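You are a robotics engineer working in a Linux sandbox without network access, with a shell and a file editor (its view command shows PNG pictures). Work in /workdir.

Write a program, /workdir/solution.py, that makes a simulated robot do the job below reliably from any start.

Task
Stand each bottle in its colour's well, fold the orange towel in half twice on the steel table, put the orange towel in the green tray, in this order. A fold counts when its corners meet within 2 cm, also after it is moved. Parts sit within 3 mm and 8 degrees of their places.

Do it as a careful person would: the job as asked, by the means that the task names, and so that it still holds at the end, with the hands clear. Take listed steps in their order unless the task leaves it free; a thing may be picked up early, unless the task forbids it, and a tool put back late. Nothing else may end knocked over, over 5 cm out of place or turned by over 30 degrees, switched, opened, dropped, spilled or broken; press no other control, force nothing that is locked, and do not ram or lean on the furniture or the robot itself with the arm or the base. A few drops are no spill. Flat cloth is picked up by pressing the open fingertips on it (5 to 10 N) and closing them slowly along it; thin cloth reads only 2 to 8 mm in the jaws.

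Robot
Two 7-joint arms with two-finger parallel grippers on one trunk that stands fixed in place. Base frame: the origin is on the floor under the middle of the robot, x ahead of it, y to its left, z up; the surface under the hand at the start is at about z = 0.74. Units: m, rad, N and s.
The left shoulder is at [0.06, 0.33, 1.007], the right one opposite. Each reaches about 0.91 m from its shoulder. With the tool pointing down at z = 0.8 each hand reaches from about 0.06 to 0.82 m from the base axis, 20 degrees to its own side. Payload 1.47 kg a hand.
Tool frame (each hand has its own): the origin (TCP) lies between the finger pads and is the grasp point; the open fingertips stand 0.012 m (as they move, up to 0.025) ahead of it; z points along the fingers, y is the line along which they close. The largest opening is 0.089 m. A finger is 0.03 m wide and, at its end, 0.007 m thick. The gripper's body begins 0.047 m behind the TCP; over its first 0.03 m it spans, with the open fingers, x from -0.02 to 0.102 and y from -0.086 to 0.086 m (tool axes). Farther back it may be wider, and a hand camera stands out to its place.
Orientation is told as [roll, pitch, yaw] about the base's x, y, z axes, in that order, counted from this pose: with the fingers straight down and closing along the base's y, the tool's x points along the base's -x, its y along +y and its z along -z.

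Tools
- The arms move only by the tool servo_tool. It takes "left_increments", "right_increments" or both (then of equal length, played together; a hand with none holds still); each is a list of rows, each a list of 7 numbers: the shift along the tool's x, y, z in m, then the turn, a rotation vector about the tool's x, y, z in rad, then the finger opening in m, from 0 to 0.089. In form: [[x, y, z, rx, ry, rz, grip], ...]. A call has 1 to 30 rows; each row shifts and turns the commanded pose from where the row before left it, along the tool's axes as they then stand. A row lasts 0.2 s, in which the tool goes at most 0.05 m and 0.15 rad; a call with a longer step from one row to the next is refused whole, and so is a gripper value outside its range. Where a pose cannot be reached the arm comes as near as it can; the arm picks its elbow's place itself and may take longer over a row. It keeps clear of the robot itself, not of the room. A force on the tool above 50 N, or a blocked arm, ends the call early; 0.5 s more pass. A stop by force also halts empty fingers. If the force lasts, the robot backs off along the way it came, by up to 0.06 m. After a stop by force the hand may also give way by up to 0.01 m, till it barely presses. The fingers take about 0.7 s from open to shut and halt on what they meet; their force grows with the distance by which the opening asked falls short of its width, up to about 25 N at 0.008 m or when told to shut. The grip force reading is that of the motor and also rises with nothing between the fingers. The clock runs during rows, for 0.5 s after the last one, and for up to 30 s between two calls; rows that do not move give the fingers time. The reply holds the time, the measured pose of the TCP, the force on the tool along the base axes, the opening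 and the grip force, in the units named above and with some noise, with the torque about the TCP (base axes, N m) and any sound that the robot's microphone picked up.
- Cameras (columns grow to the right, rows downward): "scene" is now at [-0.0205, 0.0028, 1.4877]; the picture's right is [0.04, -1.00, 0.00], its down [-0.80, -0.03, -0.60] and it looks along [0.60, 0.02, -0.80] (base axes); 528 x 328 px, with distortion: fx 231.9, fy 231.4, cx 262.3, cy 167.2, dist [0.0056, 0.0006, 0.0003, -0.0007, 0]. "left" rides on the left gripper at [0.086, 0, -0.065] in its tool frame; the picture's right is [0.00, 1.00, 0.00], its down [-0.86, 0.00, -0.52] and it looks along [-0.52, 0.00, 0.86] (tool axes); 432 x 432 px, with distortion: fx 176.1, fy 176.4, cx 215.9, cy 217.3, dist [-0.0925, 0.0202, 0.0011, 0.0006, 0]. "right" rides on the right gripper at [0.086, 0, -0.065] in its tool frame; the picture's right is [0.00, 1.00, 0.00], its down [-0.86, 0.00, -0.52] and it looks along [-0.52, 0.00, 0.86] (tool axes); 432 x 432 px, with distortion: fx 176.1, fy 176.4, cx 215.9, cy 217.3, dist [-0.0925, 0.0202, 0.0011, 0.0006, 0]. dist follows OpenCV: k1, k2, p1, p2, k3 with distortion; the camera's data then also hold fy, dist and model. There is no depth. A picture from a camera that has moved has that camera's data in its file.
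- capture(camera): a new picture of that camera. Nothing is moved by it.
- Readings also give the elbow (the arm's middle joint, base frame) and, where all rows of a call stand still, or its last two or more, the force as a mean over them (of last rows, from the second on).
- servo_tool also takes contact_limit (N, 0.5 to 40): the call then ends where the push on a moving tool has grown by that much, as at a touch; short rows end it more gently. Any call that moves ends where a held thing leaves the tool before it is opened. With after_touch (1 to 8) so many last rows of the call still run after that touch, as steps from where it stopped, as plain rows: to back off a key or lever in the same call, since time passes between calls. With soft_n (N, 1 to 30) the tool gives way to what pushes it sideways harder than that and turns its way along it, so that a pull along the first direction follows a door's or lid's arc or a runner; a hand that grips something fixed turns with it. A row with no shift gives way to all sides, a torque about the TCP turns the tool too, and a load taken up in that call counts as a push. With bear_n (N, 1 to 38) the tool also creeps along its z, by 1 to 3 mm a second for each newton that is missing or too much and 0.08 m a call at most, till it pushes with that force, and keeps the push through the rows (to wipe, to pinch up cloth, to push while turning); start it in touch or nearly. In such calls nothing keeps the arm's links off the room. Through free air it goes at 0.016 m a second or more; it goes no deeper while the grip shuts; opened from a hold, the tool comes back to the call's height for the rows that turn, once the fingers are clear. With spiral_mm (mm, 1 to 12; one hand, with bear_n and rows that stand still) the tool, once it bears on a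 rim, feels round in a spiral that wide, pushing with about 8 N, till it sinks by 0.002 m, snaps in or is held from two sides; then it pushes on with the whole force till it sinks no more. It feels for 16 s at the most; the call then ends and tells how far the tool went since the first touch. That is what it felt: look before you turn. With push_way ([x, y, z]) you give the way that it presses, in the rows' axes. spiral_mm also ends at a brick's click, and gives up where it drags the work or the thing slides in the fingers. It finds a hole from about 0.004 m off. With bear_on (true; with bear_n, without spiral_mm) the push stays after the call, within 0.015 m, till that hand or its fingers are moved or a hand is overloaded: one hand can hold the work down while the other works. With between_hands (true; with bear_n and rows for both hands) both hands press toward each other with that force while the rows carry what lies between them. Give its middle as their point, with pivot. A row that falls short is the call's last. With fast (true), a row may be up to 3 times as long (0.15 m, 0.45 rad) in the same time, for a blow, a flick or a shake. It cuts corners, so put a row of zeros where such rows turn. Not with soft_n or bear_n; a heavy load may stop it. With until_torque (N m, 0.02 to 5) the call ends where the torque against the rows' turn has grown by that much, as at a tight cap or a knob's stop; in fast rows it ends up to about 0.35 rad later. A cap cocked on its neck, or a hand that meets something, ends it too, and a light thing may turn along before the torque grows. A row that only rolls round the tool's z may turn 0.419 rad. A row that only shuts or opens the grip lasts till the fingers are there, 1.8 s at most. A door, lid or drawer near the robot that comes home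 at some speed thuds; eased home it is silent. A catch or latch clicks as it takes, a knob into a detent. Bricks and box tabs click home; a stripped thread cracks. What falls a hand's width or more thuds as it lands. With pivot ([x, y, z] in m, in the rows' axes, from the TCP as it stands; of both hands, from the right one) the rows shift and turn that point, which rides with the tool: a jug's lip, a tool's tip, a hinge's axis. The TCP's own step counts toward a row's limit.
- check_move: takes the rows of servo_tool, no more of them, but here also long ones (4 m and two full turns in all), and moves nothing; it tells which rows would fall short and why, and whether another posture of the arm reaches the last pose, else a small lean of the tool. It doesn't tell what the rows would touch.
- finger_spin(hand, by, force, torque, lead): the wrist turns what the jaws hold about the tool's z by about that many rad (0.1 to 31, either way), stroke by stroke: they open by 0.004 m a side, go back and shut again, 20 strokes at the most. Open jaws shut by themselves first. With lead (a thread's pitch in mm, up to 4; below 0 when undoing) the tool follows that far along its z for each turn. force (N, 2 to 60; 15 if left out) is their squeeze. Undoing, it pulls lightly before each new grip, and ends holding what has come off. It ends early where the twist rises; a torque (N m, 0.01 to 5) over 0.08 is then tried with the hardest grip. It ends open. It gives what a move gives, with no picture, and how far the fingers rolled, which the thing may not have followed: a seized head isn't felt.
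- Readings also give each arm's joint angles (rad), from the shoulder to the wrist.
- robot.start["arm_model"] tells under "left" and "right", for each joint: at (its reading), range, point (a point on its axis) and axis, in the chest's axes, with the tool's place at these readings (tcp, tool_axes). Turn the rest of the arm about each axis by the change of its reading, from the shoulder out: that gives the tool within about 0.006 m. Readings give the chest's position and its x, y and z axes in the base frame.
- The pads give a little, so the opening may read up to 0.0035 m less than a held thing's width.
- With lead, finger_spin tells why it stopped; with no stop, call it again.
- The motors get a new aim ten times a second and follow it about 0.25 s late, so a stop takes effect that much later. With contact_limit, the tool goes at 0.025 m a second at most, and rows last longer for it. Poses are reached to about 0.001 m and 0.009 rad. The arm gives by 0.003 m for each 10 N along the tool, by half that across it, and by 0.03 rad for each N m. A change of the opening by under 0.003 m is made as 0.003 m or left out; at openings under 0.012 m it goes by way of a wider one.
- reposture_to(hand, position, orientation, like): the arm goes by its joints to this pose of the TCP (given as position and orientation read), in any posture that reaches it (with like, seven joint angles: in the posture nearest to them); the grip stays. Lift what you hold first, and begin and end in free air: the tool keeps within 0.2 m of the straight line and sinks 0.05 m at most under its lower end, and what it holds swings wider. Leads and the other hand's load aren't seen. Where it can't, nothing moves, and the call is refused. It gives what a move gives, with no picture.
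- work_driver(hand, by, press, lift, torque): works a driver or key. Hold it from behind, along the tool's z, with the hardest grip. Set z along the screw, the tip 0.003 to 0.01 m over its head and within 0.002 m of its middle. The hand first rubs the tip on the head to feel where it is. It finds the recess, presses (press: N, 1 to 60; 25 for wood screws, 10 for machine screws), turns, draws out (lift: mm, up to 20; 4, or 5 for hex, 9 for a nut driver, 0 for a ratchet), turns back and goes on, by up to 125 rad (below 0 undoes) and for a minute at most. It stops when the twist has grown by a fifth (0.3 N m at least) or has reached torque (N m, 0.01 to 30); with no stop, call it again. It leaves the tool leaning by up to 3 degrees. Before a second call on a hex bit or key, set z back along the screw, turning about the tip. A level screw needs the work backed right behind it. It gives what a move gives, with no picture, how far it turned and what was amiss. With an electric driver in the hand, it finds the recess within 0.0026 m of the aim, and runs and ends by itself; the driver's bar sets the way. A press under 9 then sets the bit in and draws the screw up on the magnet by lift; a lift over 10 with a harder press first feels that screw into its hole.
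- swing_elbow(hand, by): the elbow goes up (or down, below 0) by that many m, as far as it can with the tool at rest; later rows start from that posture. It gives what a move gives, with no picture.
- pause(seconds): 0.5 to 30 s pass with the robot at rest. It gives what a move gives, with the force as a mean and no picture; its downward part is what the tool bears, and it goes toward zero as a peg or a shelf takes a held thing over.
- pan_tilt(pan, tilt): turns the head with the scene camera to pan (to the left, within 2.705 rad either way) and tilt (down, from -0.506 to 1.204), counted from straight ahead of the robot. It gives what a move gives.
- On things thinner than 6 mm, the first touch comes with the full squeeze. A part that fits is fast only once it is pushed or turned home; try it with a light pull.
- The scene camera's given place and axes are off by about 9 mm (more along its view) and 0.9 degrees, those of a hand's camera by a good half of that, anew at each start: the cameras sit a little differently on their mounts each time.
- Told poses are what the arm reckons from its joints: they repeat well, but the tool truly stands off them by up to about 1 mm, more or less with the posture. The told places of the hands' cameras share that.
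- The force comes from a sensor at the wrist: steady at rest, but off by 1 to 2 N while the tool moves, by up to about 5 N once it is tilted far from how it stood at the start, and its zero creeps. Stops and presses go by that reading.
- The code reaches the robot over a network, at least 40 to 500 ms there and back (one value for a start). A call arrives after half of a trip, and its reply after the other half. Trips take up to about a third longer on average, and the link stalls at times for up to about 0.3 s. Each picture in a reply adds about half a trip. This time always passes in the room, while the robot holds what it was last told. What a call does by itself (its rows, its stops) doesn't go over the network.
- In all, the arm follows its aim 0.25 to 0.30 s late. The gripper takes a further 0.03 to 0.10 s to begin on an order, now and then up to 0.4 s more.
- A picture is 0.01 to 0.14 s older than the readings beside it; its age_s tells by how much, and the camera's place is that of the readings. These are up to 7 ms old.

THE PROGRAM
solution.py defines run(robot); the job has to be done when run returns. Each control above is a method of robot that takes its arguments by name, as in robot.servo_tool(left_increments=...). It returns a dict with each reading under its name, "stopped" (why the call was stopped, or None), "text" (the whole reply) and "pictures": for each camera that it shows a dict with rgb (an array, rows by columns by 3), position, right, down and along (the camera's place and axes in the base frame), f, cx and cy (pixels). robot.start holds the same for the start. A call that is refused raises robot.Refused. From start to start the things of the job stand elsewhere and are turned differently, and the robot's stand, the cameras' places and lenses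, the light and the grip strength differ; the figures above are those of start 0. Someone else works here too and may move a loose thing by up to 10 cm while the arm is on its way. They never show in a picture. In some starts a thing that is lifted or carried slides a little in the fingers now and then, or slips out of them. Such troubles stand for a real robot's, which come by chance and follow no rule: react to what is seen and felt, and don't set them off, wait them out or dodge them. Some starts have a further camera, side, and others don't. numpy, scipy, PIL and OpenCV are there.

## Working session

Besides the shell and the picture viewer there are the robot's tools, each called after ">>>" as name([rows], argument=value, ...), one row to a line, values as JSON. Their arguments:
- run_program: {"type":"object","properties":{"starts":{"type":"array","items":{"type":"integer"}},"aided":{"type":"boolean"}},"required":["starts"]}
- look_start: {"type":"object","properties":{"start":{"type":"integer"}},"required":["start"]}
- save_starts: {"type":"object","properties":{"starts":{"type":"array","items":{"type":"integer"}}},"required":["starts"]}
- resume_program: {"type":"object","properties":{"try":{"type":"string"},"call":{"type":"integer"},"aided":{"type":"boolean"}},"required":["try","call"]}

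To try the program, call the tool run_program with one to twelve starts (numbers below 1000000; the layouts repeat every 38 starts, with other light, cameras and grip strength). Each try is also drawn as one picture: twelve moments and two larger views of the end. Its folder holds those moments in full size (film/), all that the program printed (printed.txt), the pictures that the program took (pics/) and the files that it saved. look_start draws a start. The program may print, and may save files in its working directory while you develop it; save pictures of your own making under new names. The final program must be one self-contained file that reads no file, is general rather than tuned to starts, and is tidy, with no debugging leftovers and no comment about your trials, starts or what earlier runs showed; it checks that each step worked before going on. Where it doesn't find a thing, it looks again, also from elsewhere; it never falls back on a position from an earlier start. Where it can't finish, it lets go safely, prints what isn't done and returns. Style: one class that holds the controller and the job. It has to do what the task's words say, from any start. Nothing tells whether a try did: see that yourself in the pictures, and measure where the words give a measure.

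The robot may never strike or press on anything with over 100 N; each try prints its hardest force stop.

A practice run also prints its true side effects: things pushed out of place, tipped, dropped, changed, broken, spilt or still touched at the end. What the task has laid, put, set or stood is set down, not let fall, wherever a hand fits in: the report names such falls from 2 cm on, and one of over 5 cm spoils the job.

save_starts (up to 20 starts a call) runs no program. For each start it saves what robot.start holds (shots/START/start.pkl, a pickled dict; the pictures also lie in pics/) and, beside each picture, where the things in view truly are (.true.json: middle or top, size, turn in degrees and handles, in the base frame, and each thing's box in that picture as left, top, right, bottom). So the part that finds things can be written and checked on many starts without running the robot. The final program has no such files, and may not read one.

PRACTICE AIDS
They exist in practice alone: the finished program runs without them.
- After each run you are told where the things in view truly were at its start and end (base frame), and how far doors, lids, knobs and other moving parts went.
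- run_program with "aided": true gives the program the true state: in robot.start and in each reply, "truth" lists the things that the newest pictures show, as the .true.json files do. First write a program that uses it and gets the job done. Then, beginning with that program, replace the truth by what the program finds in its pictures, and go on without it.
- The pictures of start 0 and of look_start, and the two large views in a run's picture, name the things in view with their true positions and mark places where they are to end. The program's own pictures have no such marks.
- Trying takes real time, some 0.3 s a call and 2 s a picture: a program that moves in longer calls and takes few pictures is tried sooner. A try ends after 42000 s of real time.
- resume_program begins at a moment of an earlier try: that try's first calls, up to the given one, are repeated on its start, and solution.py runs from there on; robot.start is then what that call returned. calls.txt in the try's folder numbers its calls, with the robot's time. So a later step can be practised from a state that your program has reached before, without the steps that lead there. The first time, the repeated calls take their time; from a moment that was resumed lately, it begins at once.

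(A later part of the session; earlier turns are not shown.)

```bash
cd /workdir; cat src/a_*.py src/b_*.py
```

```text
"""Stand seven bottles in their wells, fold the towel twice and lay it in the tray."""
from itertools import product
from types import SimpleNamespace

import cv2
import numpy as np
from scipy.ndimage import gaussian_filter1d, map_coordinates, maximum_filter
from scipy.optimize import least_squares
from scipy.spatial import KDTree
from scipy.spatial.transform import Rotation

UP = np.array([0.0, 0.0, 1.0])
AHEAD = np.array([1.0, 0.0, 0.0])
LEFT = np.array([0.0, 1.0, 0.0])
TABLE = 0.74

# The bottles, in the order of their wells from left to right.
NAMES = ("red", "yellow", "blue", "green", "white", "purple", "pink")
RADIUS = np.array([0.032, 0.027, 0.040, 0.022, 0.035, 0.025, 0.030]) / 2
HEIGHT = np.array([0.089, 0.079, 0.069, 0.094, 0.074, 0.084, 0.064])
WHITE = NAMES.index("white")
LABEL = 0.027                   # the height at which a label begins
CAP = 0.9 * RADIUS - 0.0008     # the radius of each cap
# Hue in degrees, the spread of that hue, and the least saturation.
HUES = {"red": (0, 9, 0.30), "yellow": (49, 13, 0.30), "blue": (220, 20, 0.25), "green": (124, 22, 0.22),
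        "purple": (272, 22, 0.22), "pink": (-20, 11, 0.22), "towel": (21, 11, 0.40), "tray": (93, 24, 0.08)}

# The rack: the height of its top, how far its front is from the wells, their pitch, the width of the ring round each.
RACK_TOP = TABLE + 0.0303
RACK_FRONT = 0.037
PITCH = 0.055
RING = 0.0071
WELL_DEPTH = 0.026
# How far the table reaches from the middle well toward the robot, and to each side.
TABLE_FRONT, TABLE_SIDE = 0.39, 0.62

TOWEL = np.array([0.28, 0.42])
HANG = 0.153                    # how far the twice folded towel hangs below the fingertips
TRAY = np.array([0.28, 0.22])
TRAY_FLOOR, TRAY_RIM = TABLE + 0.004, TABLE + 0.03

# How a hand can hold a standing bottle: its lean, and how far the TCP is below the bottle's top.
GRIPS = ((0.0, 0.015), (0.25, 0.015), (0.45, 0.015), (0.6, 0.015), (0.25, 0.006), (0.45, 0.006), (0.6, 0.006))
OPEN = 0.089
LOOK_DOWN = 0.54                # the lean at which a hand's camera looks straight down
CARRY = TABLE + 0.115           # a carried bottle's foot, or a fingertip, clears every bottle at this height

CAMERA = np.array([0.086, 0.0, -0.065])
DOWNWARD = np.diag([-1.0, 1.0, -1.0])
HANDS = ("left", "right")
PARK = {"left": np.array([0.32, 0.58, 1.03]), "right": np.array([0.32, -0.58, 1.03])}
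ACROSS = 0.28                   # how far a hand may go past the robot's middle, toward the parked hand
SHOULDER = {"left": np.array([0.06, 0.33, 1.007]), "right": np.array([0.06, -0.33, 1.007])}


# ---------------------------------------------------------------- geometry

def unit(v):
    return v / np.linalg.norm(v)


def at(p, z):
    return np.array([p[0], p[1], z])


def level(angle):
    return np.array([np.cos(angle), np.sin(angle), 0.0])


def bearing(v):
    return np.arctan2(v[1], v[0])


def wrap(angle, period=2 * np.pi):
    return (angle + period / 2) % period - period / 2


def turn(vector):
    return cv2.Rodrigues(np.asarray(vector, float))[0]


def turn_vector(matrix):
    return Rotation.from_matrix(matrix).as_rotvec()


def tool(head, lean=0.0):
    """Tool axes with the camera toward `head` and the fingers leaning that way by `lean`."""
    c, s = np.cos(lean), np.sin(lean)
    return turn(UP * head) @ np.array([[c, 0, s], [0, -1, 0], [s, 0, -c]])


def tilted(axes, way, angle):
    """The same axes, tilted so that the fingers point toward the level direction `way`."""
    return turn(np.cross(way, UP) * angle) @ axes


def tip_reach(width):
    """How far the fingertips stand ahead of the TCP."""
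    return np.interp(width, [0, 0.02, 0.04, 0.06, 0.089], [0.025, 0.0245, 0.023, 0.020, 0.012])


def grid(*axes):
    return np.stack(np.meshgrid(*axes, indexing="ij"), -1)


def ramp(value, low, high):
    return np.clip((value - low) / (high - low), 0, 1)


def circle(count):
    angles = np.linspace(0, 2 * np.pi, count, endpoint=False)
    return np.c_[np.cos(angles), np.sin(angles), 0 * angles]


def other(hand):
    return HANDS[hand == "left"]


def tips_at(point, axes):
    """The pose of a shut hand whose fingertips are at `point`."""
    return point - axes[:, 2] * 0.024, axes


def inner_tip_at(point, axes, outward, roll, width, reach=None):
    """The pose, rolled about the level axes' x, that has the pad edge of the finger opposite `outward` at `point`."""
    rolled = tilted(axes, -outward, roll)
    across = outward * np.cos(roll) - UP * np.sin(roll)
    return point + across * width / 2 - rolled[:, 2] * (tip_reach(width) if reach is None else reach), rolled


def moved_along(pose, before, after):
    """A hand's pose at a bottle, shifted and turned about the vertical as the bottle is: from one (foot, axis) to another."""
    swing = turn(UP * (bearing(after[1]) - bearing(before[1])))
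    return after[0] + swing @ (pose[0] - before[0]), swing @ pose[1]


def row(start, goal, width):
    """The servo_tool row that leads from one pose to another."""
    return [*map(float, (goal[0] - start[0]) @ start[1]), *map(float, turn_vector(start[1].T @ goal[1])), float(width)]


def still(width, count=1):
    return [[0.0] * 6 + [float(width)]] * count


def swing_between(hand, start, goal):
    """Split a change of pose into a swing about the vertical that keeps the wrist in range, and the rest."""
    sides = [bearing(place - SHOULDER[hand]) for place, _ in (start, goal)]
    heads = [bearing(axes[:, 1]) + np.pi / 2 for _, axes in (start, goal)]
    swing = wrap(heads[1] - sides[1]) - wrap(heads[0] - sides[0]) + wrap(sides[1] - sides[0])
    return swing, turn_vector(start[1].T @ turn(-UP * swing) @ goal[1])


# ---------------------------------------------------------------- the arm and the room it needs

def forward(arm, joints):
    """The tool's place and axes, and each joint's point and axis, in the chest's frame."""
    rotation, shift, points, axes = np.eye(3), np.zeros(3), [], []
    for point, axis, angle in zip(np.array(arm["point"]), np.array(arm["axis"]), joints - arm["at"]):
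        points.append(rotation @ point + shift)
        axes.append(rotation @ axis)
        step = turn(unit(axis) * angle)
        shift, rotation = shift + rotation @ (point - step @ point), rotation @ step
    return rotation @ arm["tcp"] + shift, rotation @ np.array(arm["tool_axes"]).T, np.array(points), np.array(axes)


def inverse(arm, hand, place, axes):
    """Joint angles, elbow up, for a pose in the chest's frame; None if it is out of reach."""
    mirror = 1 if hand == "right" else -1
    side = bearing(place - arm["point"][0])
    joints = np.array([mirror * side, 0.2, 0, 1.9, 0, 1.0, -mirror * wrap(bearing(axes[:, 1]) + np.pi / 2 - side)])
    low, high = np.array(arm["range"]).T
    for _ in range(40):
        tcp, rotation, points, hinges = forward(arm, joints)
        error = np.r_[place - tcp, 0.3 * cv2.Rodrigues(axes @ rotation.T)[0].ravel(), -0.03 * joints[2]]
        if abs(error).max() < 2e-4:
            break
        jacobian = np.vstack([np.cross(hinges, tcp - points).T, 0.3 * hinges.T, 0.03 * np.eye(7)[2]])
        change = np.linalg.solve(jacobian.T @ jacobian + 1e-4 * np.eye(7), jacobian.T @ error)
        joints = np.clip(joints + change * min(1, 0.4 / (abs(change).max() + 1e-9)), low + 0.1, high - 0.1)
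    return joints if np.linalg.norm(error[:6]) < 0.002 else None


def hand_boxes(width):
    """Boxes round the fingers, the palm, the camera and the wrist, in tool axes: (box, low or high, xyz)."""
    tip, boxes = tip_reach(width), []
    for front, back, thick, wide in ((0, 0.02, 0.010, 0.016), (0.02, 0.036, 0.013, 0.016),
                                     (0.036, 0.047, 0.023, 0.018), (0.047, 0.08, 0.038, 0.02)):
        boxes += [[[-wide, y, tip - back], [wide, y + thick, tip - front]] for y in (width / 2, -width / 2 - thick)]
    return np.array(boxes + [[[-0.04, -0.065, -0.16], [0.04, 0.065, -0.05]],
                             [[0.0, -0.04, -0.11], [0.104, 0.04, -0.047]],
                             [[-0.05, -0.05, -0.28], [0.05, 0.05, -0.16]]])


def box_corners(boxes):
    return np.array([grid(*box.T).reshape(-1, 3) for box in boxes]).reshape(-1, 3)


def box_distance(points, low, high):
    """The distance of points from a box; below zero inside it."""
    beyond = np.maximum(low - points, points - high)
    return np.linalg.norm(np.maximum(beyond, 0), axis=-1) + np.minimum(beyond.max(-1), 0)


def bottle_surface(k, foot, axis):
    side = unit(np.cross(axis, AHEAD if axis[2] > 0.7 else UP))
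    ring = circle(10)[:, :2] @ np.array([side, np.cross(axis, side)]) * RADIUS[k]
    body = [foot + axis * t + ring for t in np.linspace(0, HEIGHT[k] - 0.016, 7)]
    return np.vstack(body + [foot + axis * HEIGHT[k] + share * ring for share in (0.3, 0.82)])


# ---------------------------------------------------------------- pictures

def new_view(picture, hand, pose, width):
    return SimpleNamespace(
        hand=hand, pose=pose, width=width, rgb=picture["rgb"].astype(np.float32), masks={}, hsv=None,
        told_at=np.array(picture["position"], float),
        told_axes=np.array([picture["right"], picture["down"], picture["along"]], float).T,
        lens=np.array([[picture["f"], 0, picture["cx"]], [0, picture.get("fy", picture["f"]), picture["cy"]], [0, 0, 1]]),
        dist=np.array(picture.get("dist", np.zeros(5)), float))


def mounted(view, error):
    """Correct the camera's told place and axes by its mounting error: a shift and a turn in its own axes."""
    view.at = view.told_at + view.told_axes @ error[:3]
    view.axes = view.told_axes @ turn(error[3:])
    return view


def project(view, points):
    local = (points - view.at) @ view.axes
    depth = np.maximum(local[..., 2], 1e-3)
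    x, y = local[..., 0] / depth, local[..., 1] / depth
    k1, k2, p1, p2 = view.dist[:4]
    r = np.minimum(x * x + y * y, 9.0)
    gain = 1 + k1 * r + k2 * r * r
    u = x * gain + 2 * p1 * x * y + p2 * (r + 2 * x * x)
    v = y * gain + 2 * p2 * x * y + p1 * (r + 2 * y * y)
    return np.clip(np.stack([u, v], -1) * view.lens.diagonal()[:2] + view.lens[:2, 2], -2e3, 2e3)


def on_plane(view, pixels, z):
    """Where the rays through these pixels meet the level plane at height z."""
    flat = cv2.undistortPointsIter(np.asarray(pixels, float).reshape(-1, 1, 2), view.lens, view.dist,
                                   None, None, (cv2.TERM_CRITERIA_COUNT, 12, 0)).reshape(-1, 2)
    rays = np.c_[flat, np.ones(len(flat))] @ view.axes.T
    return view.at + rays * (z - view.at[2]) / np.minimum(rays[:, 2:], -1e-3)


def sample(image, pixels, outside=0.0):
    return map_coordinates(image, [pixels[..., 1], pixels[..., 0]], order=1, cval=outside)


def balance(view):
    """Take out the colour cast and the exposure, with the steel table as grey; mark what the hand hides."""
    rows, columns = view.rgb.shape[:2]
    place, axes = view.pose
    view.clear = np.ones((rows, columns), np.float32)
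    palm = np.array([[0.02, -0.1, -0.07], [0.042, 0.1, -0.05]])
    for box in [*hand_boxes(view.width)[:8], palm]:
        points = grid(*np.linspace(*box, 5).T).reshape(-1, 3)
        hull = cv2.convexHull(project(view, place + points @ axes.T).astype(np.int32))
        cv2.fillConvexPoly(view.clear, hull, 0)
    view.clear = cv2.erode(view.clear, np.ones((5, 5)))
    pixels = grid(np.arange(0, columns, 4), np.arange(0, rows, 4)).reshape(-1, 2)
    spots, colours = on_plane(view, pixels, TABLE), view.rgb[pixels[:, 1], pixels[:, 0]] + 1
    grey = ((view.clear[pixels[:, 1], pixels[:, 0]] > 0) & (colours.max(1) < 1.5 * colours.min(1))
            & (colours.max(1) < 235) & (colours.min(1) > 35))
    steel = grey & (abs(spots[:, 0] - 0.62) < 0.25) & (abs(spots[:, 1]) < 0.6)
    colours = colours[steel] if steel.sum() > 100 else colours[grey] if grey.sum() > 100 else np.full((1, 3), 128.0)
    gain = np.median(colours / colours.mean(1, keepdims=True), 0) * np.median(colours.mean(1))
    # An overexposed channel is brighter than it reads, so it is not toned down.
    view.rgb = (view.rgb / (gain + (gain.min() - gain) * ramp(view.rgb, 235, 252))).astype(np.float32)
    view.hsv = cv2.cvtColor(cv2.GaussianBlur(view.rgb, (0, 0), 0.6) + 0.03, cv2.COLOR_RGB2HSV)
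    view.value = view.rgb.max(2)
    return view


def mask(view, name):
    """How well each pixel shows this colour, from 0 to 1."""
    if name not in view.masks:
        hue, saturation, value = np.moveaxis(view.hsv, 2, 0)
        if name == "white":
            match = ramp(value, 0.75, 1.25) * ramp(saturation, 0.35, 0.2)
        elif name == "paper":
            match = ramp(value, 1.15, 1.45) * ramp(saturation, 0.35, 0.2)
        elif name == "tinted":
            match = ramp(saturation, 0.2, 0.4)
        elif name == "dark":
            match = ramp(value, 0.9, 0.45) * ramp(saturation, 0.45, 0.3)
        else:
            centre, spread, least = HUES[name]
            # Dark things beside the towel glow in its colour, so only what is bright counts as towel.
            dim, bright = (0.5, 0.9) if name == "towel" else (0.12, 0.25)
            match = (ramp(abs(wrap(hue - centre, 360)), 1.4 * spread, 0.7 * spread)
                     * ramp(saturation, 0.6 * least, 1.4 * least) * ramp(value, dim, bright))
        view.masks[name] = (match * view.clear).astype(np.float32)
    return view.masks[name]


def steps(profiles, offsets):
    """The offset and the strength of the steepest fall along each profile."""
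    slope = -gaussian_filter1d(profiles, 2, axis=-1, order=1, mode="nearest")
    whole = np.isfinite(slope).all(-1)
    slope = np.nan_to_num(slope)
    best = slope[..., 1:-1].argmax(-1)[..., None] + 1
    a, b, c = (np.take_along_axis(slope, best + i, -1)[..., 0] for i in (-1, 0, 1))
    part = np.clip(0.5 * (a - c) / np.minimum(a - 2 * b + c, -1e-9), -1, 1)
    return offsets[best[..., 0]] + part * (offsets[1] - offsets[0]), b * whole * (b >= a) * (b >= c)


def robust_solve(matrix, values, scale, weights=1.0):
    """Linear least squares that gives little weight to outliers; returns the solution and the residuals."""
    residual = np.zeros(len(values))
    for width in scale * np.array([8, 8, 4, 2, 1, 1, 1]):
        w = weights / np.sqrt(1 + (residual / width) ** 2)
        solution = np.linalg.lstsq(matrix * w[:, None], values * w, rcond=None)[0]
        residual = values - matrix @ solution
    return solution, residual


# ---------------------------------------------------------------- the rack

def wells_of(rack):
    """The middles of the seven wells; the rack is (x, y, z, yaw) of its middle well."""
    return rack[:3] + np.outer(3 - np.arange(7), level(rack[3] + np.pi / 2)) * PITCH


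def find_rack(views):
    """Match the row of coloured rings on the rack's top; returns the rack and how many rings support it."""
    step = 0.002
    plane = grid(np.arange(0.5, 1.0, step), np.arange(-0.5, 0.45, step), [RACK_TOP])[:, :, 0]
    distance = np.hypot(*np.moveaxis(grid(*[np.arange(-18, 19) * step] * 2), -1, 0))
    pixels = [project(view, plane) for view in views]
    answers = {}
    for k in set(range(7)) - {WHITE}:
        ring = abs(distance - RADIUS[k] - 0.004) < 0.003
        hole, beyond = distance < RADIUS[k] - 0.002, abs(distance - RADIUS[k] - 0.0125) < 0.002
        kernel = ring / ring.sum() - hole / hole.sum() - beyond / beyond.sum()
        seen = [cv2.filter2D(sample(mask(view, NAMES[k]), uv), -1, kernel) for view, uv in zip(views, pixels)]
        answers[k] = maximum_filter(np.clip(np.max(seen, 0), 0, 0.5), 4)
    best = (-1.0,)
    for yaw in np.radians([0, -3, 3, -6, 6]):
        shifts = np.round(wells_of(np.array([0, 0, 0, yaw]))[:, :2] / step).astype(int)
        rings = np.array([np.roll(answer, -shifts[k], (0, 1)) for k, answer in answers.items()])
        total = cv2.GaussianBlur(rings.sum(0), (0, 0), 1.0) * (1 - abs(yaw))
        i, j = np.unravel_index(total.argmax(), total.shape)
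        if total[i, j] > best[0]:
            best = (total[i, j], np.r_[plane[i, j], yaw], int((rings[:, i, j] > 0.12).sum()))
    return best[1:]


def fit_ring(view, centre, k, spans=(0.005, 0.003, 0.002), least=34):
    """Fit the outer edge of ring k near `centre`; returns its middle, or None if too little of it shows."""
    outward, radius = circle(48), RADIUS[k] + RING
    for span in spans:
        offsets = np.arange(-span, span + 1e-9, 0.00025)
        pixels = project(view, centre + outward[:, None] * (radius + offsets)[:, None])
        found, strength = steps(sample(view.value, pixels, np.nan), offsets)
        good = (strength > 0.012) & (sample(view.clear, pixels).min(1) > 0.5)
        if good.sum() < least:
            return None
        solution, residual = robust_solve(np.c_[outward[good, :2], np.ones(good.sum())], found[good], 0.0003)
        centre, radius = centre + at(solution, 0), radius + solution[2]
    fits = (abs(residual) < 0.0006).sum() >= least and abs(radius - RADIUS[k] - RING) < 0.002
    return centre if fits else None


def ring_marks(view, wells):
    """The pixels of the rings' middles in this view, as (k, pixel)."""
    shifts = grid(*[np.arange(-0.02, 0.0201, 0.002)] * 2, [0.0]).reshape(-1, 1, 3)
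    total = 0
    for k, well in enumerate(wells):
        for radius, sign in ((RADIUS[k] + 0.004, 1), (RADIUS[k] - 0.004, -1)):
            pixels = project(view, well + shifts + circle(12) * radius)
            total = total + sign * sample(mask(view, NAMES[k]), pixels).mean(1)
    shift = shifts[np.argmax(total), 0]
    centres = [fit_ring(view, well + shift, k) for k, well in enumerate(wells)]
    return [(k, project(view, centre)) for k, centre in enumerate(centres) if centre is not None]


def calibrate(views, rack, mounts):
    """Solve for the rack and both cameras' mounting errors from the rings in all views."""
    hands = list(mounts)
    state = np.r_[rack, np.ravel([mounts[hand] for hand in hands])]
    leeway = np.r_[0.0002, np.tile([0.005] * 3 + [0.009] * 3, len(hands))]

    def apply(state):
        for view in views:
            mounted(view, state[4:].reshape(-1, 6)[hands.index(view.hand)])
        return wells_of(state[:4])

    def misfit(state):
        wells = apply(state)
        errors = [project(view, wells[k]) - pixel for view, k, pixel in marks]
        return np.r_[np.ravel(errors), 0.2 * np.r_[state[2] - RACK_TOP, state[4:]] / leeway]

    for _ in range(3):
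        wells = apply(state)
        marks = [(view, k, pixel) for view in views for k, pixel in ring_marks(view, wells)]
        fit = least_squares(misfit, state, loss="soft_l1", f_scale=0.3, x_scale=0.001)
        state = fit.x
    apply(state)
    close = np.hypot(*fit.fun[:2 * len(marks)].reshape(-1, 2).T) < 0.7
    support = {hand: sum(ok and mark[0].hand == hand for ok, mark in zip(close, marks)) for hand in hands}
    return state[:4], dict(zip(hands, state[4:].reshape(-1, 6))), support
```

```bash
cd /workdir; cat src/c_*.py src/d_*.py src/e_*.py
```

```text
# ---------------------------------------------------------------- the bottles

def edge_strength(view, points, tangents, blur):
    """How strong an edge runs along each tangent, from 0 to 1, and whether the point is in sight."""
    if blur not in view.masks:
        smooth = cv2.GaussianBlur(np.sqrt(view.rgb + 0.02), (0, 0), blur)
        dx, dy = (cv2.Sobel(smooth, -1, *way, ksize=1) * np.hypot(blur, 1) for way in ((1, 0), (0, 1)))
        view.masks[blur] = (dx * dx).sum(2), (dx * dy).sum(2), (dy * dy).sum(2)
    pixels = project(view, points)
    a, b = np.moveaxis(project(view, points + 0.0005 * tangents) - pixels, -1, 0)
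    xx, xy, yy = (sample(image, pixels) for image in view.masks[blur])
    across = (b * b * xx - 2 * a * b * xy + a * a * yy) / (a * a + b * b + 1e-12)
    strength = np.sqrt(np.maximum(2 * across - xx - yy, 0))
    return strength / (strength + 0.25), sample(view.clear, pixels)


def facing(view, k, feet, axes):
    """For each bottle three rows: its axis, across it, and toward the camera; and how much from the side it is seen."""
    sight = view.at - feet - axes * HEIGHT[k] / 2
    across = np.cross(sight / np.linalg.norm(sight, axis=1, keepdims=True), axes)
    sidelong = np.linalg.norm(across, axis=1)
    across /= sidelong[:, None] + 1e-9
    return np.stack([axes + 0 * across, across, np.cross(axes, across)], 1), sidelong


def contour_score(view, k, feet, axes, blur):
    """How well the edges of bottle k show in each of these poses; about 1 at best."""
    r, h = RADIUS[k], HEIGHT[k]
    bands = [(t, r) for t in (0.0, LABEL, h - 0.026)[:1 if k == WHITE else 3]] + [(h - 0.015, CAP[k])]
    marks = [(t, radius, angle, 1) for t, radius in bands for angle in np.linspace(-1.1, 1.1, 7)]
    marks += [(h, CAP[k], angle, 1) for angle in np.pi + np.linspace(-1.3, 1.3, 11)]
    flanks = [(t, r) for t in np.linspace(0.004, h - 0.026, 4)] + [(h - 0.008, CAP[k]), (h - 0.004, CAP[k])]
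    marks += [(t, radius, angle, 0) for t, radius in flanks for angle in (-1.4, 1.4)]
    t, radius, angle, curved = np.array(marks).T
    frames = facing(view, k, feet, axes)[0]
    points = feet[:, None] + np.c_[t, radius * np.sin(angle), radius * np.cos(angle)] @ frames
    tangents = np.c_[1 - curved, curved * np.cos(angle), -curved * np.sin(angle)] @ frames
    strength, seen = edge_strength(view, points, tangents, blur)
    return ((strength - 0.2) * seen).mean(1) / 0.4


def bottle_match(view, k, feet, frames):
    """How well one view shows bottle k; each frame's rows are its axis, across it, and toward the camera."""
    r, h = RADIUS[k], HEIGHT[k]

    def seen(name, points):
        return sample(mask(view, name), project(view, feet[:, None] + np.array(points) @ frames)).mean(1)

    def band(heights, radius=r):
        return [[t, s * radius, np.sqrt(1 - s * s) * radius] for t in heights for s in (-0.7, 0, 0.7)]

    def beside(heights, radius=r, sides=(-1, 1)):
        return [[t, s * (radius + gap), 0] for t in heights for s in sides for gap in (0.002, 0.004)]

    foot, shoulder, label = [0.003, 0.013, 0.023], [h - 0.023, h - 0.018], [0.031, h - 0.030]
    around = [beside([h - 0.008, h], 0.8 * r + 0.001, [side]) for side in (-1, 1)]
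    around += [band(shoulder), [[h + 0.004, s * 0.5 * r, -0.8 * r - 0.003] for s in (-1, 0, 1)]]
    cap = seen("dark", band([h - 0.010, h - 0.005], 0.8 * r)) - np.max([seen("dark", p) for p in around], 0)
    if k == WHITE:
        body = shoulder + label + foot[1:]
        printed = np.min([seen("paper", beside(foot + label, r + 0.003, [side])) for side in (-1, 1)], 0)
        return (cap * (0.5 + 0.5 * seen("white", band(body))) * (1 - printed) + 0.3 * seen("white", band(body))
                - 0.3 * seen("white", beside(body)) - seen("tinted", band(shoulder + foot)))
    name = NAMES[k]
    return (0.3 * cap + 0.45 * seen(name, band(foot)) + 0.35 * seen(name, band(shoulder))
            - 0.15 * seen(name, band(label + [-0.004])) - 0.4 * seen(name, beside(foot + shoulder)))


def bottle_score(views, k, feet, axes, least_weight, edges):
    """How well bottle k, with its foot at `feet` and its axis along `axes`, explains the views; about 1 at best."""
    total, weights = 0, 0
    for view in views:
        frames, sidelong = facing(view, k, feet, axes)
        ends = project(view, feet[:, None] + np.array([[0, 0, RADIUS[k]], [HEIGHT[k], 0, 0]]) @ frames)
        weight = sample(view.clear, ends).min(1) * ramp(sidelong, 0.05, 0.5)
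        match = bottle_match(view, k, feet, frames)
        if edges:
            match = 0.7 * match + 0.5 * contour_score(view, k, feet, axes, 1.2)
        total, weights = total + weight * match, weights + weight
    return total / np.maximum(weights, least_weight)


def find_bottle(views, k, spots, lying=False, least_weight=2.2):
    """The best pose of bottle k over these spots of the table, standing or lying: (score, foot, axis)."""
    name, mark = ("dark", HEIGHT[k] - 0.006) if k == WHITE else (NAMES[k], 0.013)
    marks = spots + UP * (RADIUS[k] if lying else mark)
    marks = marks[np.max([sample(mask(view, name), project(view, marks)) for view in views], 0) > 0.3]
    if not len(marks):
        return -1.0, None, None
    yaws = np.linspace(0, 2 * np.pi, 24, endpoint=False) if lying else [0.0]
    poses = np.c_[np.repeat(marks, len(yaws), 0), np.tile(yaws, len(marks))]

    def placed(poses):
        axes = np.c_[np.cos(poses[:, 3]), np.sin(poses[:, 3]), 0 * poses[:, 3]] if lying else UP + 0 * poses[:, :3]
        return poses[:, :3] - axes * mark, axes

    moves = grid([-1, 0, 1], [-1, 0, 1], [0], [-20, 0, 20] if lying else [0]).reshape(-1, 4)
    poses = poses[np.argsort(-bottle_score(views, k, *placed(poses), least_weight, False))[:400]]
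    for step, kept in ((0.003, 12), (0.002, 6), (0.001, 3), (0.001, 1), (0.0005, 1), (0.00025, 1)):
        poses = poses[np.argsort(-bottle_score(views, k, *placed(poses), least_weight, True))[:kept]]
        poses = np.unique((poses[:, None] + moves * step).reshape(-1, 4).round(6), axis=0)
    scores = bottle_score(views, k, *placed(poses), least_weight, True)
    feet, axes = placed(poses)
    return scores.max(), feet[scores.argmax()], axes[scores.argmax()]


def fit_standing(view, k, foot):
    """The place near `foot` at which the edges of standing bottle k fit best: (score, foot)."""
    feet = foot + grid(*[np.arange(-0.012, 0.0121, 0.002)] * 2, [0.0]).reshape(-1, 3)
    moves = grid([-1, 0, 1], [-1, 0, 1], [0]).reshape(-1, 3) / 1000
    for step, blur, kept in ((1, 1.5, 12), (1, 0.8, 8), (0.5, 0.8, 4), (0.5, 0.8, 2), (0.25, 0.8, 2), (0.25, 0.8, 1)):
        feet = feet[np.argsort(-contour_score(view, k, feet, UP, blur))[:kept]]
        feet = np.unique((feet[:, None] + moves * step).reshape(-1, 3).round(6), axis=0)
    scores = contour_score(view, k, feet, UP, 0.8)
    return scores.max(), feet[scores.argmax()]


def shows_seated(view, k, floor):
    """Whether bottle k stands on the floor of its well: it hides the dark hole, and its edges are where they belong."""
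    hole = project(view, floor + UP * WELL_DEPTH + circle(8) * 0.4 * RADIUS[k])
    return sample(view.value, hole).mean() > 0.55 and contour_score(view, k, floor[None], UP, 0.8)[0] > 0.33

# ---------------------------------------------------------------- the towel and the tray

def outline(view, name, z, rack, least=0.004):
    """The rectangle round the largest patch of this colour on the table, seen on the plane at height z.

    Its axis u points away from the robot and v to the left; `whole` tells that no part of it is out of sight.
    Its corners are the patch's own: near right, far right, far left and near left.
    """
    step = 0.002
    plane = grid(rack[0] + np.arange(-0.45, 0.25, step), rack[1] + np.arange(-0.63, 0.63, step), [z])[:, :, 0]
    pixels = project(view, plane)
    seen = sample(view.clear - (name != "towel") * mask(view, "towel"), pixels)
    patch = sample(mask(view, name), pixels) > 0.5 * np.maximum(seen, 0.5)
    patch = cv2.morphologyEx(patch.astype(np.uint8), cv2.MORPH_OPEN, np.ones((2, 2)), anchor=(1, 1))
    contours = cv2.findContours(patch, cv2.RETR_EXTERNAL, cv2.CHAIN_APPROX_NONE)[0]
    contour = max(contours, key=lambda c: cv2.contourArea(cv2.convexHull(c)), default=None)
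    if contour is None or cv2.contourArea(cv2.convexHull(contour)) * step ** 2 < least:
        return None
    columns, rows = contour[:, 0].T
    border = plane[rows, columns]
    hidden = maximum_filter(seen < 0.5, 7)[rows, columns]
    angle = wrap(-np.radians(cv2.minAreaRect(contour)[2]), np.pi / 2)
    for _ in range(2):
        u, v = level(angle), level(angle + np.pi / 2)
        local = border @ np.array([u, v]).T
        low, high = np.percentile(local, [4, 96], axis=0)
        middle, size = (low + high) / 2, high - low
        local -= middle
        side = (abs(local) - size / 2).argmax(1)
        sign = np.sign(local[np.arange(len(side)), side])
        along = local[np.arange(len(side)), 1 - side] * (1 - 2 * side)
        terms = np.c_[side == 0, side == 1, (side == 0) * sign, (side == 1) * sign, -along]
        shown = ~hidden if (~hidden).sum() > 20 else hidden
        gaps = local[np.arange(len(side)), side] - sign * size[side] / 2
        change = robust_solve(terms[shown], gaps[shown], 0.003)[0]
        centre = at((middle[0] + change[0]) * u + (middle[1] + change[1]) * v, TABLE)
        size, angle = size + 2 * change[2:4] + step, angle + change[4]
    u, v = level(angle), level(angle + np.pi / 2)
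    corners = np.array([at(border[np.argmax(border @ way)], TABLE) for way in (-u - v, u - v, u + v, v - u)])
    return SimpleNamespace(centre=centre, u=u, v=v, size=size, border=border, corners=corners,
                           whole=hidden.mean() < 0.03, fill=cv2.contourArea(contour) * step ** 2 / size.prod())


def towel_edge(view, point, outward, thickness, span=0.03):
    """The point of the towel's edge on the line through `point` along `outward`; None if it isn't seen."""
    offsets = np.arange(-span, span + 1e-9, 0.0005)
    lines = at(point, TABLE + thickness) + np.outer(np.linspace(-0.012, 0.012, 7), np.cross(UP, outward))
    pixels = project(view, lines[:, None] + outward * offsets[:, None])
    orange = sample(mask(view, "towel"), pixels) > 0.5
    last = len(offsets) - 1 - orange[:, ::-1].argmax(1)
    near = abs(np.arange(len(offsets)) - last[:, None]) <= 10
    redness = np.where(near, sample(view.rgb[..., 0] - view.rgb[..., 2], pixels), np.nan)
    half = (np.nanmax(redness, 1) + np.nanmin(redness, 1)) / 2
    found = offsets[last] + ((redness > half[:, None]).sum(1) - 10.5) * 0.0005
    good = (last > 10) & (last < len(offsets) - 11) & (np.where(near, sample(view.clear, pixels), 1).min(1) > 0.5)
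    return at(point + outward * np.median(found[good]), TABLE) if good.sum() >= 3 else None


def towel_end(view, end, u, outward, inset):
    """The point near `end` on an end of the folded towel that lies `inset` from its open side, which is toward u."""
    side = towel_edge(view, end + u * inset - outward * 0.035, u, 0.004)
    return None if side is None else towel_edge(view, side + outward * 0.035 - u * inset, outward, 0.004)


class Job:
    """The controller and the job."""

    def __init__(self, robot):
        self.robot = robot
        self.state = robot.start
        self.arms = robot.start["arm_model"]
        self.chest = np.array(robot.start["chest position"], float)
        self.width = {hand: min(OPEN, robot.start[hand + "_width"]) for hand in HANDS}
        self.mounts = {hand: np.zeros(6) for hand in HANDS}
        self.rack = self.tray = self.towel = None
        self.bottles = {}       # foot and axis of each bottle that has been found
        self.seated = set()
        self.knocks = 0
        self.undone = ["standing the bottles in their wells", "folding the towel", "putting the towel in the tray"]

    # ------------------------------------------------------------ moving

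    def pose(self, hand):
        axes = Rotation.from_euler("xyz", self.state[hand + "_orientation"]).as_matrix() @ DOWNWARD
        return np.array(self.state[hand + "_position"], float), axes

    def note(self, reply):
        """Keep a call's readings, and give up if the arms run into something again and again."""
        self.state = reply
        if any(words in (reply["stopped"] or "") for words in ("passed its limit", "blocked")):
            self.knocks += 1
            if self.knocks == 3:
                raise RuntimeError("the arms keep meeting something")

    def play(self, rows, **options):
        """Play rows for one hand or both; returns why they were stopped, or None."""
        for first in range(0, max(map(len, rows.values())), 30):
            part = {hand: each[first:first + 30] for hand, each in rows.items()}
            self.note(self.robot.servo_tool(**{hand + "_increments": part[hand] for hand in part}, **options))
            self.width.update({hand: part[hand][-1][6] for hand in part})
            if self.state["stopped"]:
                break
        return self.state["stopped"]

    def follow(self, paths, width=None, speed=0.045, spin=0.145, rest=0, **options):
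        """Lead each hand through its list of poses, in step; returns why the move was stopped, or None."""
        widths = {hand: self.width[hand] if width is None else width for hand in paths}
        now = {hand: self.pose(hand) for hand in paths}
        rows = {hand: [] for hand in paths}
        for goals in zip(*paths.values()):
            legs = [(hand, now[hand], goal, *swing_between(hand, now[hand], goal)) for hand, goal in zip(paths, goals)]
            count = 1 + int(max(max(np.linalg.norm(goal[0] - start[0]) / speed,
                                    np.linalg.norm(UP * swing + start[1] @ tilt) / spin)
                                for _, start, goal, swing, tilt in legs))
            for hand, start, goal, swing, tilt in legs:
                for s in np.arange(1, count + 1) / count:
                    pose = start[0] + (goal[0] - start[0]) * s, turn(UP * swing * s) @ start[1] @ turn(tilt * s)
                    rows[hand].append(row(now[hand], pose, widths[hand]))
                    now[hand] = pose
        return self.play({hand: rows[hand] + still(widths[hand], rest) for hand in paths}, **options)

    def move(self, hand, *poses, **options):
        return self.follow({hand: poses}, **options)

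    def is_at(self, hand, pose, within=0.008):
        place, axes = self.pose(hand)
        return np.linalg.norm(place - pose[0]) < within and np.linalg.norm(turn_vector(axes.T @ pose[1])) < 0.05

    def go(self, hand, *poses, **options):
        """Move through free air and make sure of the arrival; returns whether the hand got there."""
        if self.move(hand, *poses, **options):
            return False
        return self.is_at(hand, poses[-1]) or (not self.move(hand, poses[-1], **options) and self.is_at(hand, poses[-1]))

    def rise(self, hand, z=CARRY + 0.04, **options):
        place, axes = self.pose(hand)
        return place[2] > z - 0.005 or not self.move(hand, (at(place, z), axes), **options)

    def fingers(self, hands, width, rest=3, **options):
        return self.play({hand: still(width, rest) for hand in hands}, **options)

    def joints_for(self, hand, pose):
        return inverse(self.arms[hand], hand, pose[0] - self.chest, pose[1])

    def reaches(self, hand, *poses, spare=0.012):
        """Whether the arm reaches all these poses without stretching out or folding up."""
        for place, axes in poses:
            wrist = place - axes[:, 2] * 0.25
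            across = max(place[1], wrist[1]) if hand == "right" else -min(place[1], wrist[1])
            wrist = wrist - SHOULDER[hand]
            if (np.linalg.norm(wrist) > 0.76 or np.hypot(*wrist[:2]) < 0.17 or across > ACROSS
                    or self.joints_for(hand, (place + unit(wrist) * spare, axes)) is None):
                return False
        return True

    def reposture(self, hand, pose):
        """Go to a pose high over the table by the joints, ending with the elbow up."""
        joints = self.joints_for(hand, pose)
        like = {} if joints is None else {"like": joints.tolist()}
        orientation = Rotation.from_matrix(pose[1] @ DOWNWARD).as_euler("xyz").tolist()
        try:
            self.note(self.robot.reposture_to(hand=hand, position=pose[0].tolist(), orientation=orientation, **like))
        except self.robot.Refused:
            self.move(hand, pose)

    def lane(self, place):
        """The nearest place at which a hand can travel and turn well clear of the bottles and of the card behind them."""
        return np.array([min(place[0], self.rack[0] - 0.14), place[1], max(place[2], CARRY + 0.1)])

    def travel(self, hand, goal, **options):
        """Bring a hand to the lane in front of a goal; it goes by the joints, since rows let the elbow wander."""
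        place, axes = self.pose(hand)
        poses = [(at(place, self.lane(place)[2]), axes), (self.lane(place), axes)]
        if np.linalg.norm(poses[1][0] - place) > 0.005 or options:
            self.move(hand, *poses, **options)
        self.reposture(hand, (self.lane(goal[0]), goal[1]))

    def park(self, hand):
        pose = PARK[hand], tool(0, 0.2)
        if not self.is_at(hand, pose, 0.02):
            self.travel(hand, pose)

    # ------------------------------------------------------------ looking

    def look(self, hand):
        picture = self.robot.capture(camera=hand)["pictures"][hand]
        view = new_view(picture, hand, self.pose(hand), self.state[hand + "_width"])
        return balance(mounted(view, self.mounts[hand]))

    def look_from(self, hand, x, y, head=0.0, lean=LOOK_DOWN, z=1.0):
        """A picture from about this place, drawn into the range that suits the arm."""
        offset = at([x, y], 0) - at(SHOULDER[hand], 0)
        place = at(SHOULDER[hand] + unit(offset) * np.clip(np.linalg.norm(offset), 0.32, 0.66), z)
        pose = place, tool(head, lean)
        self.travel(hand, pose)
        self.move(hand, pose, width=OPEN, rest=1)
        return self.look(hand)

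    def find_the_rack(self):
        views = []
        for hand, x, y in (("right", 0.42, -0.35), ("left", 0.36, 0.38)):
            self.reposture(hand, (np.array([x, y, 1.02]), tool(0, LOOK_DOWN)))
            views.append(self.look(hand))
        self.rack, rings = find_rack(views)
        for y in (0.0, -0.2, 0.15):
            if rings >= 3:
                break
            views.append(self.look_from("right", 0.5, y, z=1.06))
            self.rack, rings = find_rack(views)
        if rings < 2:
            raise RuntimeError("the rack was not found")
        self.tray = self.find_patch("tray", TRAY_RIM, TRAY, views[0])

    def find_patch(self, name, z, size, view=None):
        """The outline of the tray or the towel, all of it in sight; the right hand looks until it has it."""
        aim = self.rack[:3] - (0.15, 0.4, 0) if name == "tray" else self.rack[:3] - (0.22, 0, 0)
        found = None
        for shift in ((0, 0), (0.03, 0.05), (-0.03, -0.1), (0.05, 0.15)):
            if view is None:
                self.park("left")
                view = self.look_from("right", aim[0] - 0.16 + shift[0], aim[1] + shift[1], z=1.05)
            patch, view = outline(view, name, z, self.rack), None
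            if patch and patch.whole and (size is None or abs(patch.size - size).max() < 0.03):
                return patch
            if patch:
                aim, found = patch.centre, patch
        if found is None:
            raise RuntimeError(f"the {name} was not found")
        return found

    def calibrate_cameras(self):
        """Look at the rings from four sides with each hand, to learn how its camera sits."""
        views = []
        for _ in range(2):
            for hand in ("right", "left"):
                self.park(other(hand))
                toward = at(self.rack[:3] - SHOULDER[hand], 0)
                way, mirror = unit(toward), 1 if hand == "left" else -1
                for back, z, spin, lean, tilt in ((0.16, 0.98, -1.6, 0.45, 0.25), (0.10, 0.99, 0, 0.7, 0),
                                                  (0.16, 0.98, 1.6, 0.1, 0.25), (0.3, 1.1, 0, LOOK_DOWN, 0)):
                    axes = tilted(tool(bearing(way) + mirror * spin, lean), way, tilt)
                    camera = at(SHOULDER[hand] + way * min(np.linalg.norm(toward) - back, 0.66), z)
                    self.move(hand, (camera - axes @ CAMERA, axes), width=OPEN, rest=1)
                    views.append(self.look(hand))
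            self.rack, self.mounts, support = calibrate(views, self.rack, self.mounts)
            if min(support.values()) >= 8:
                return
        raise RuntimeError("the wells could not be made out")
```

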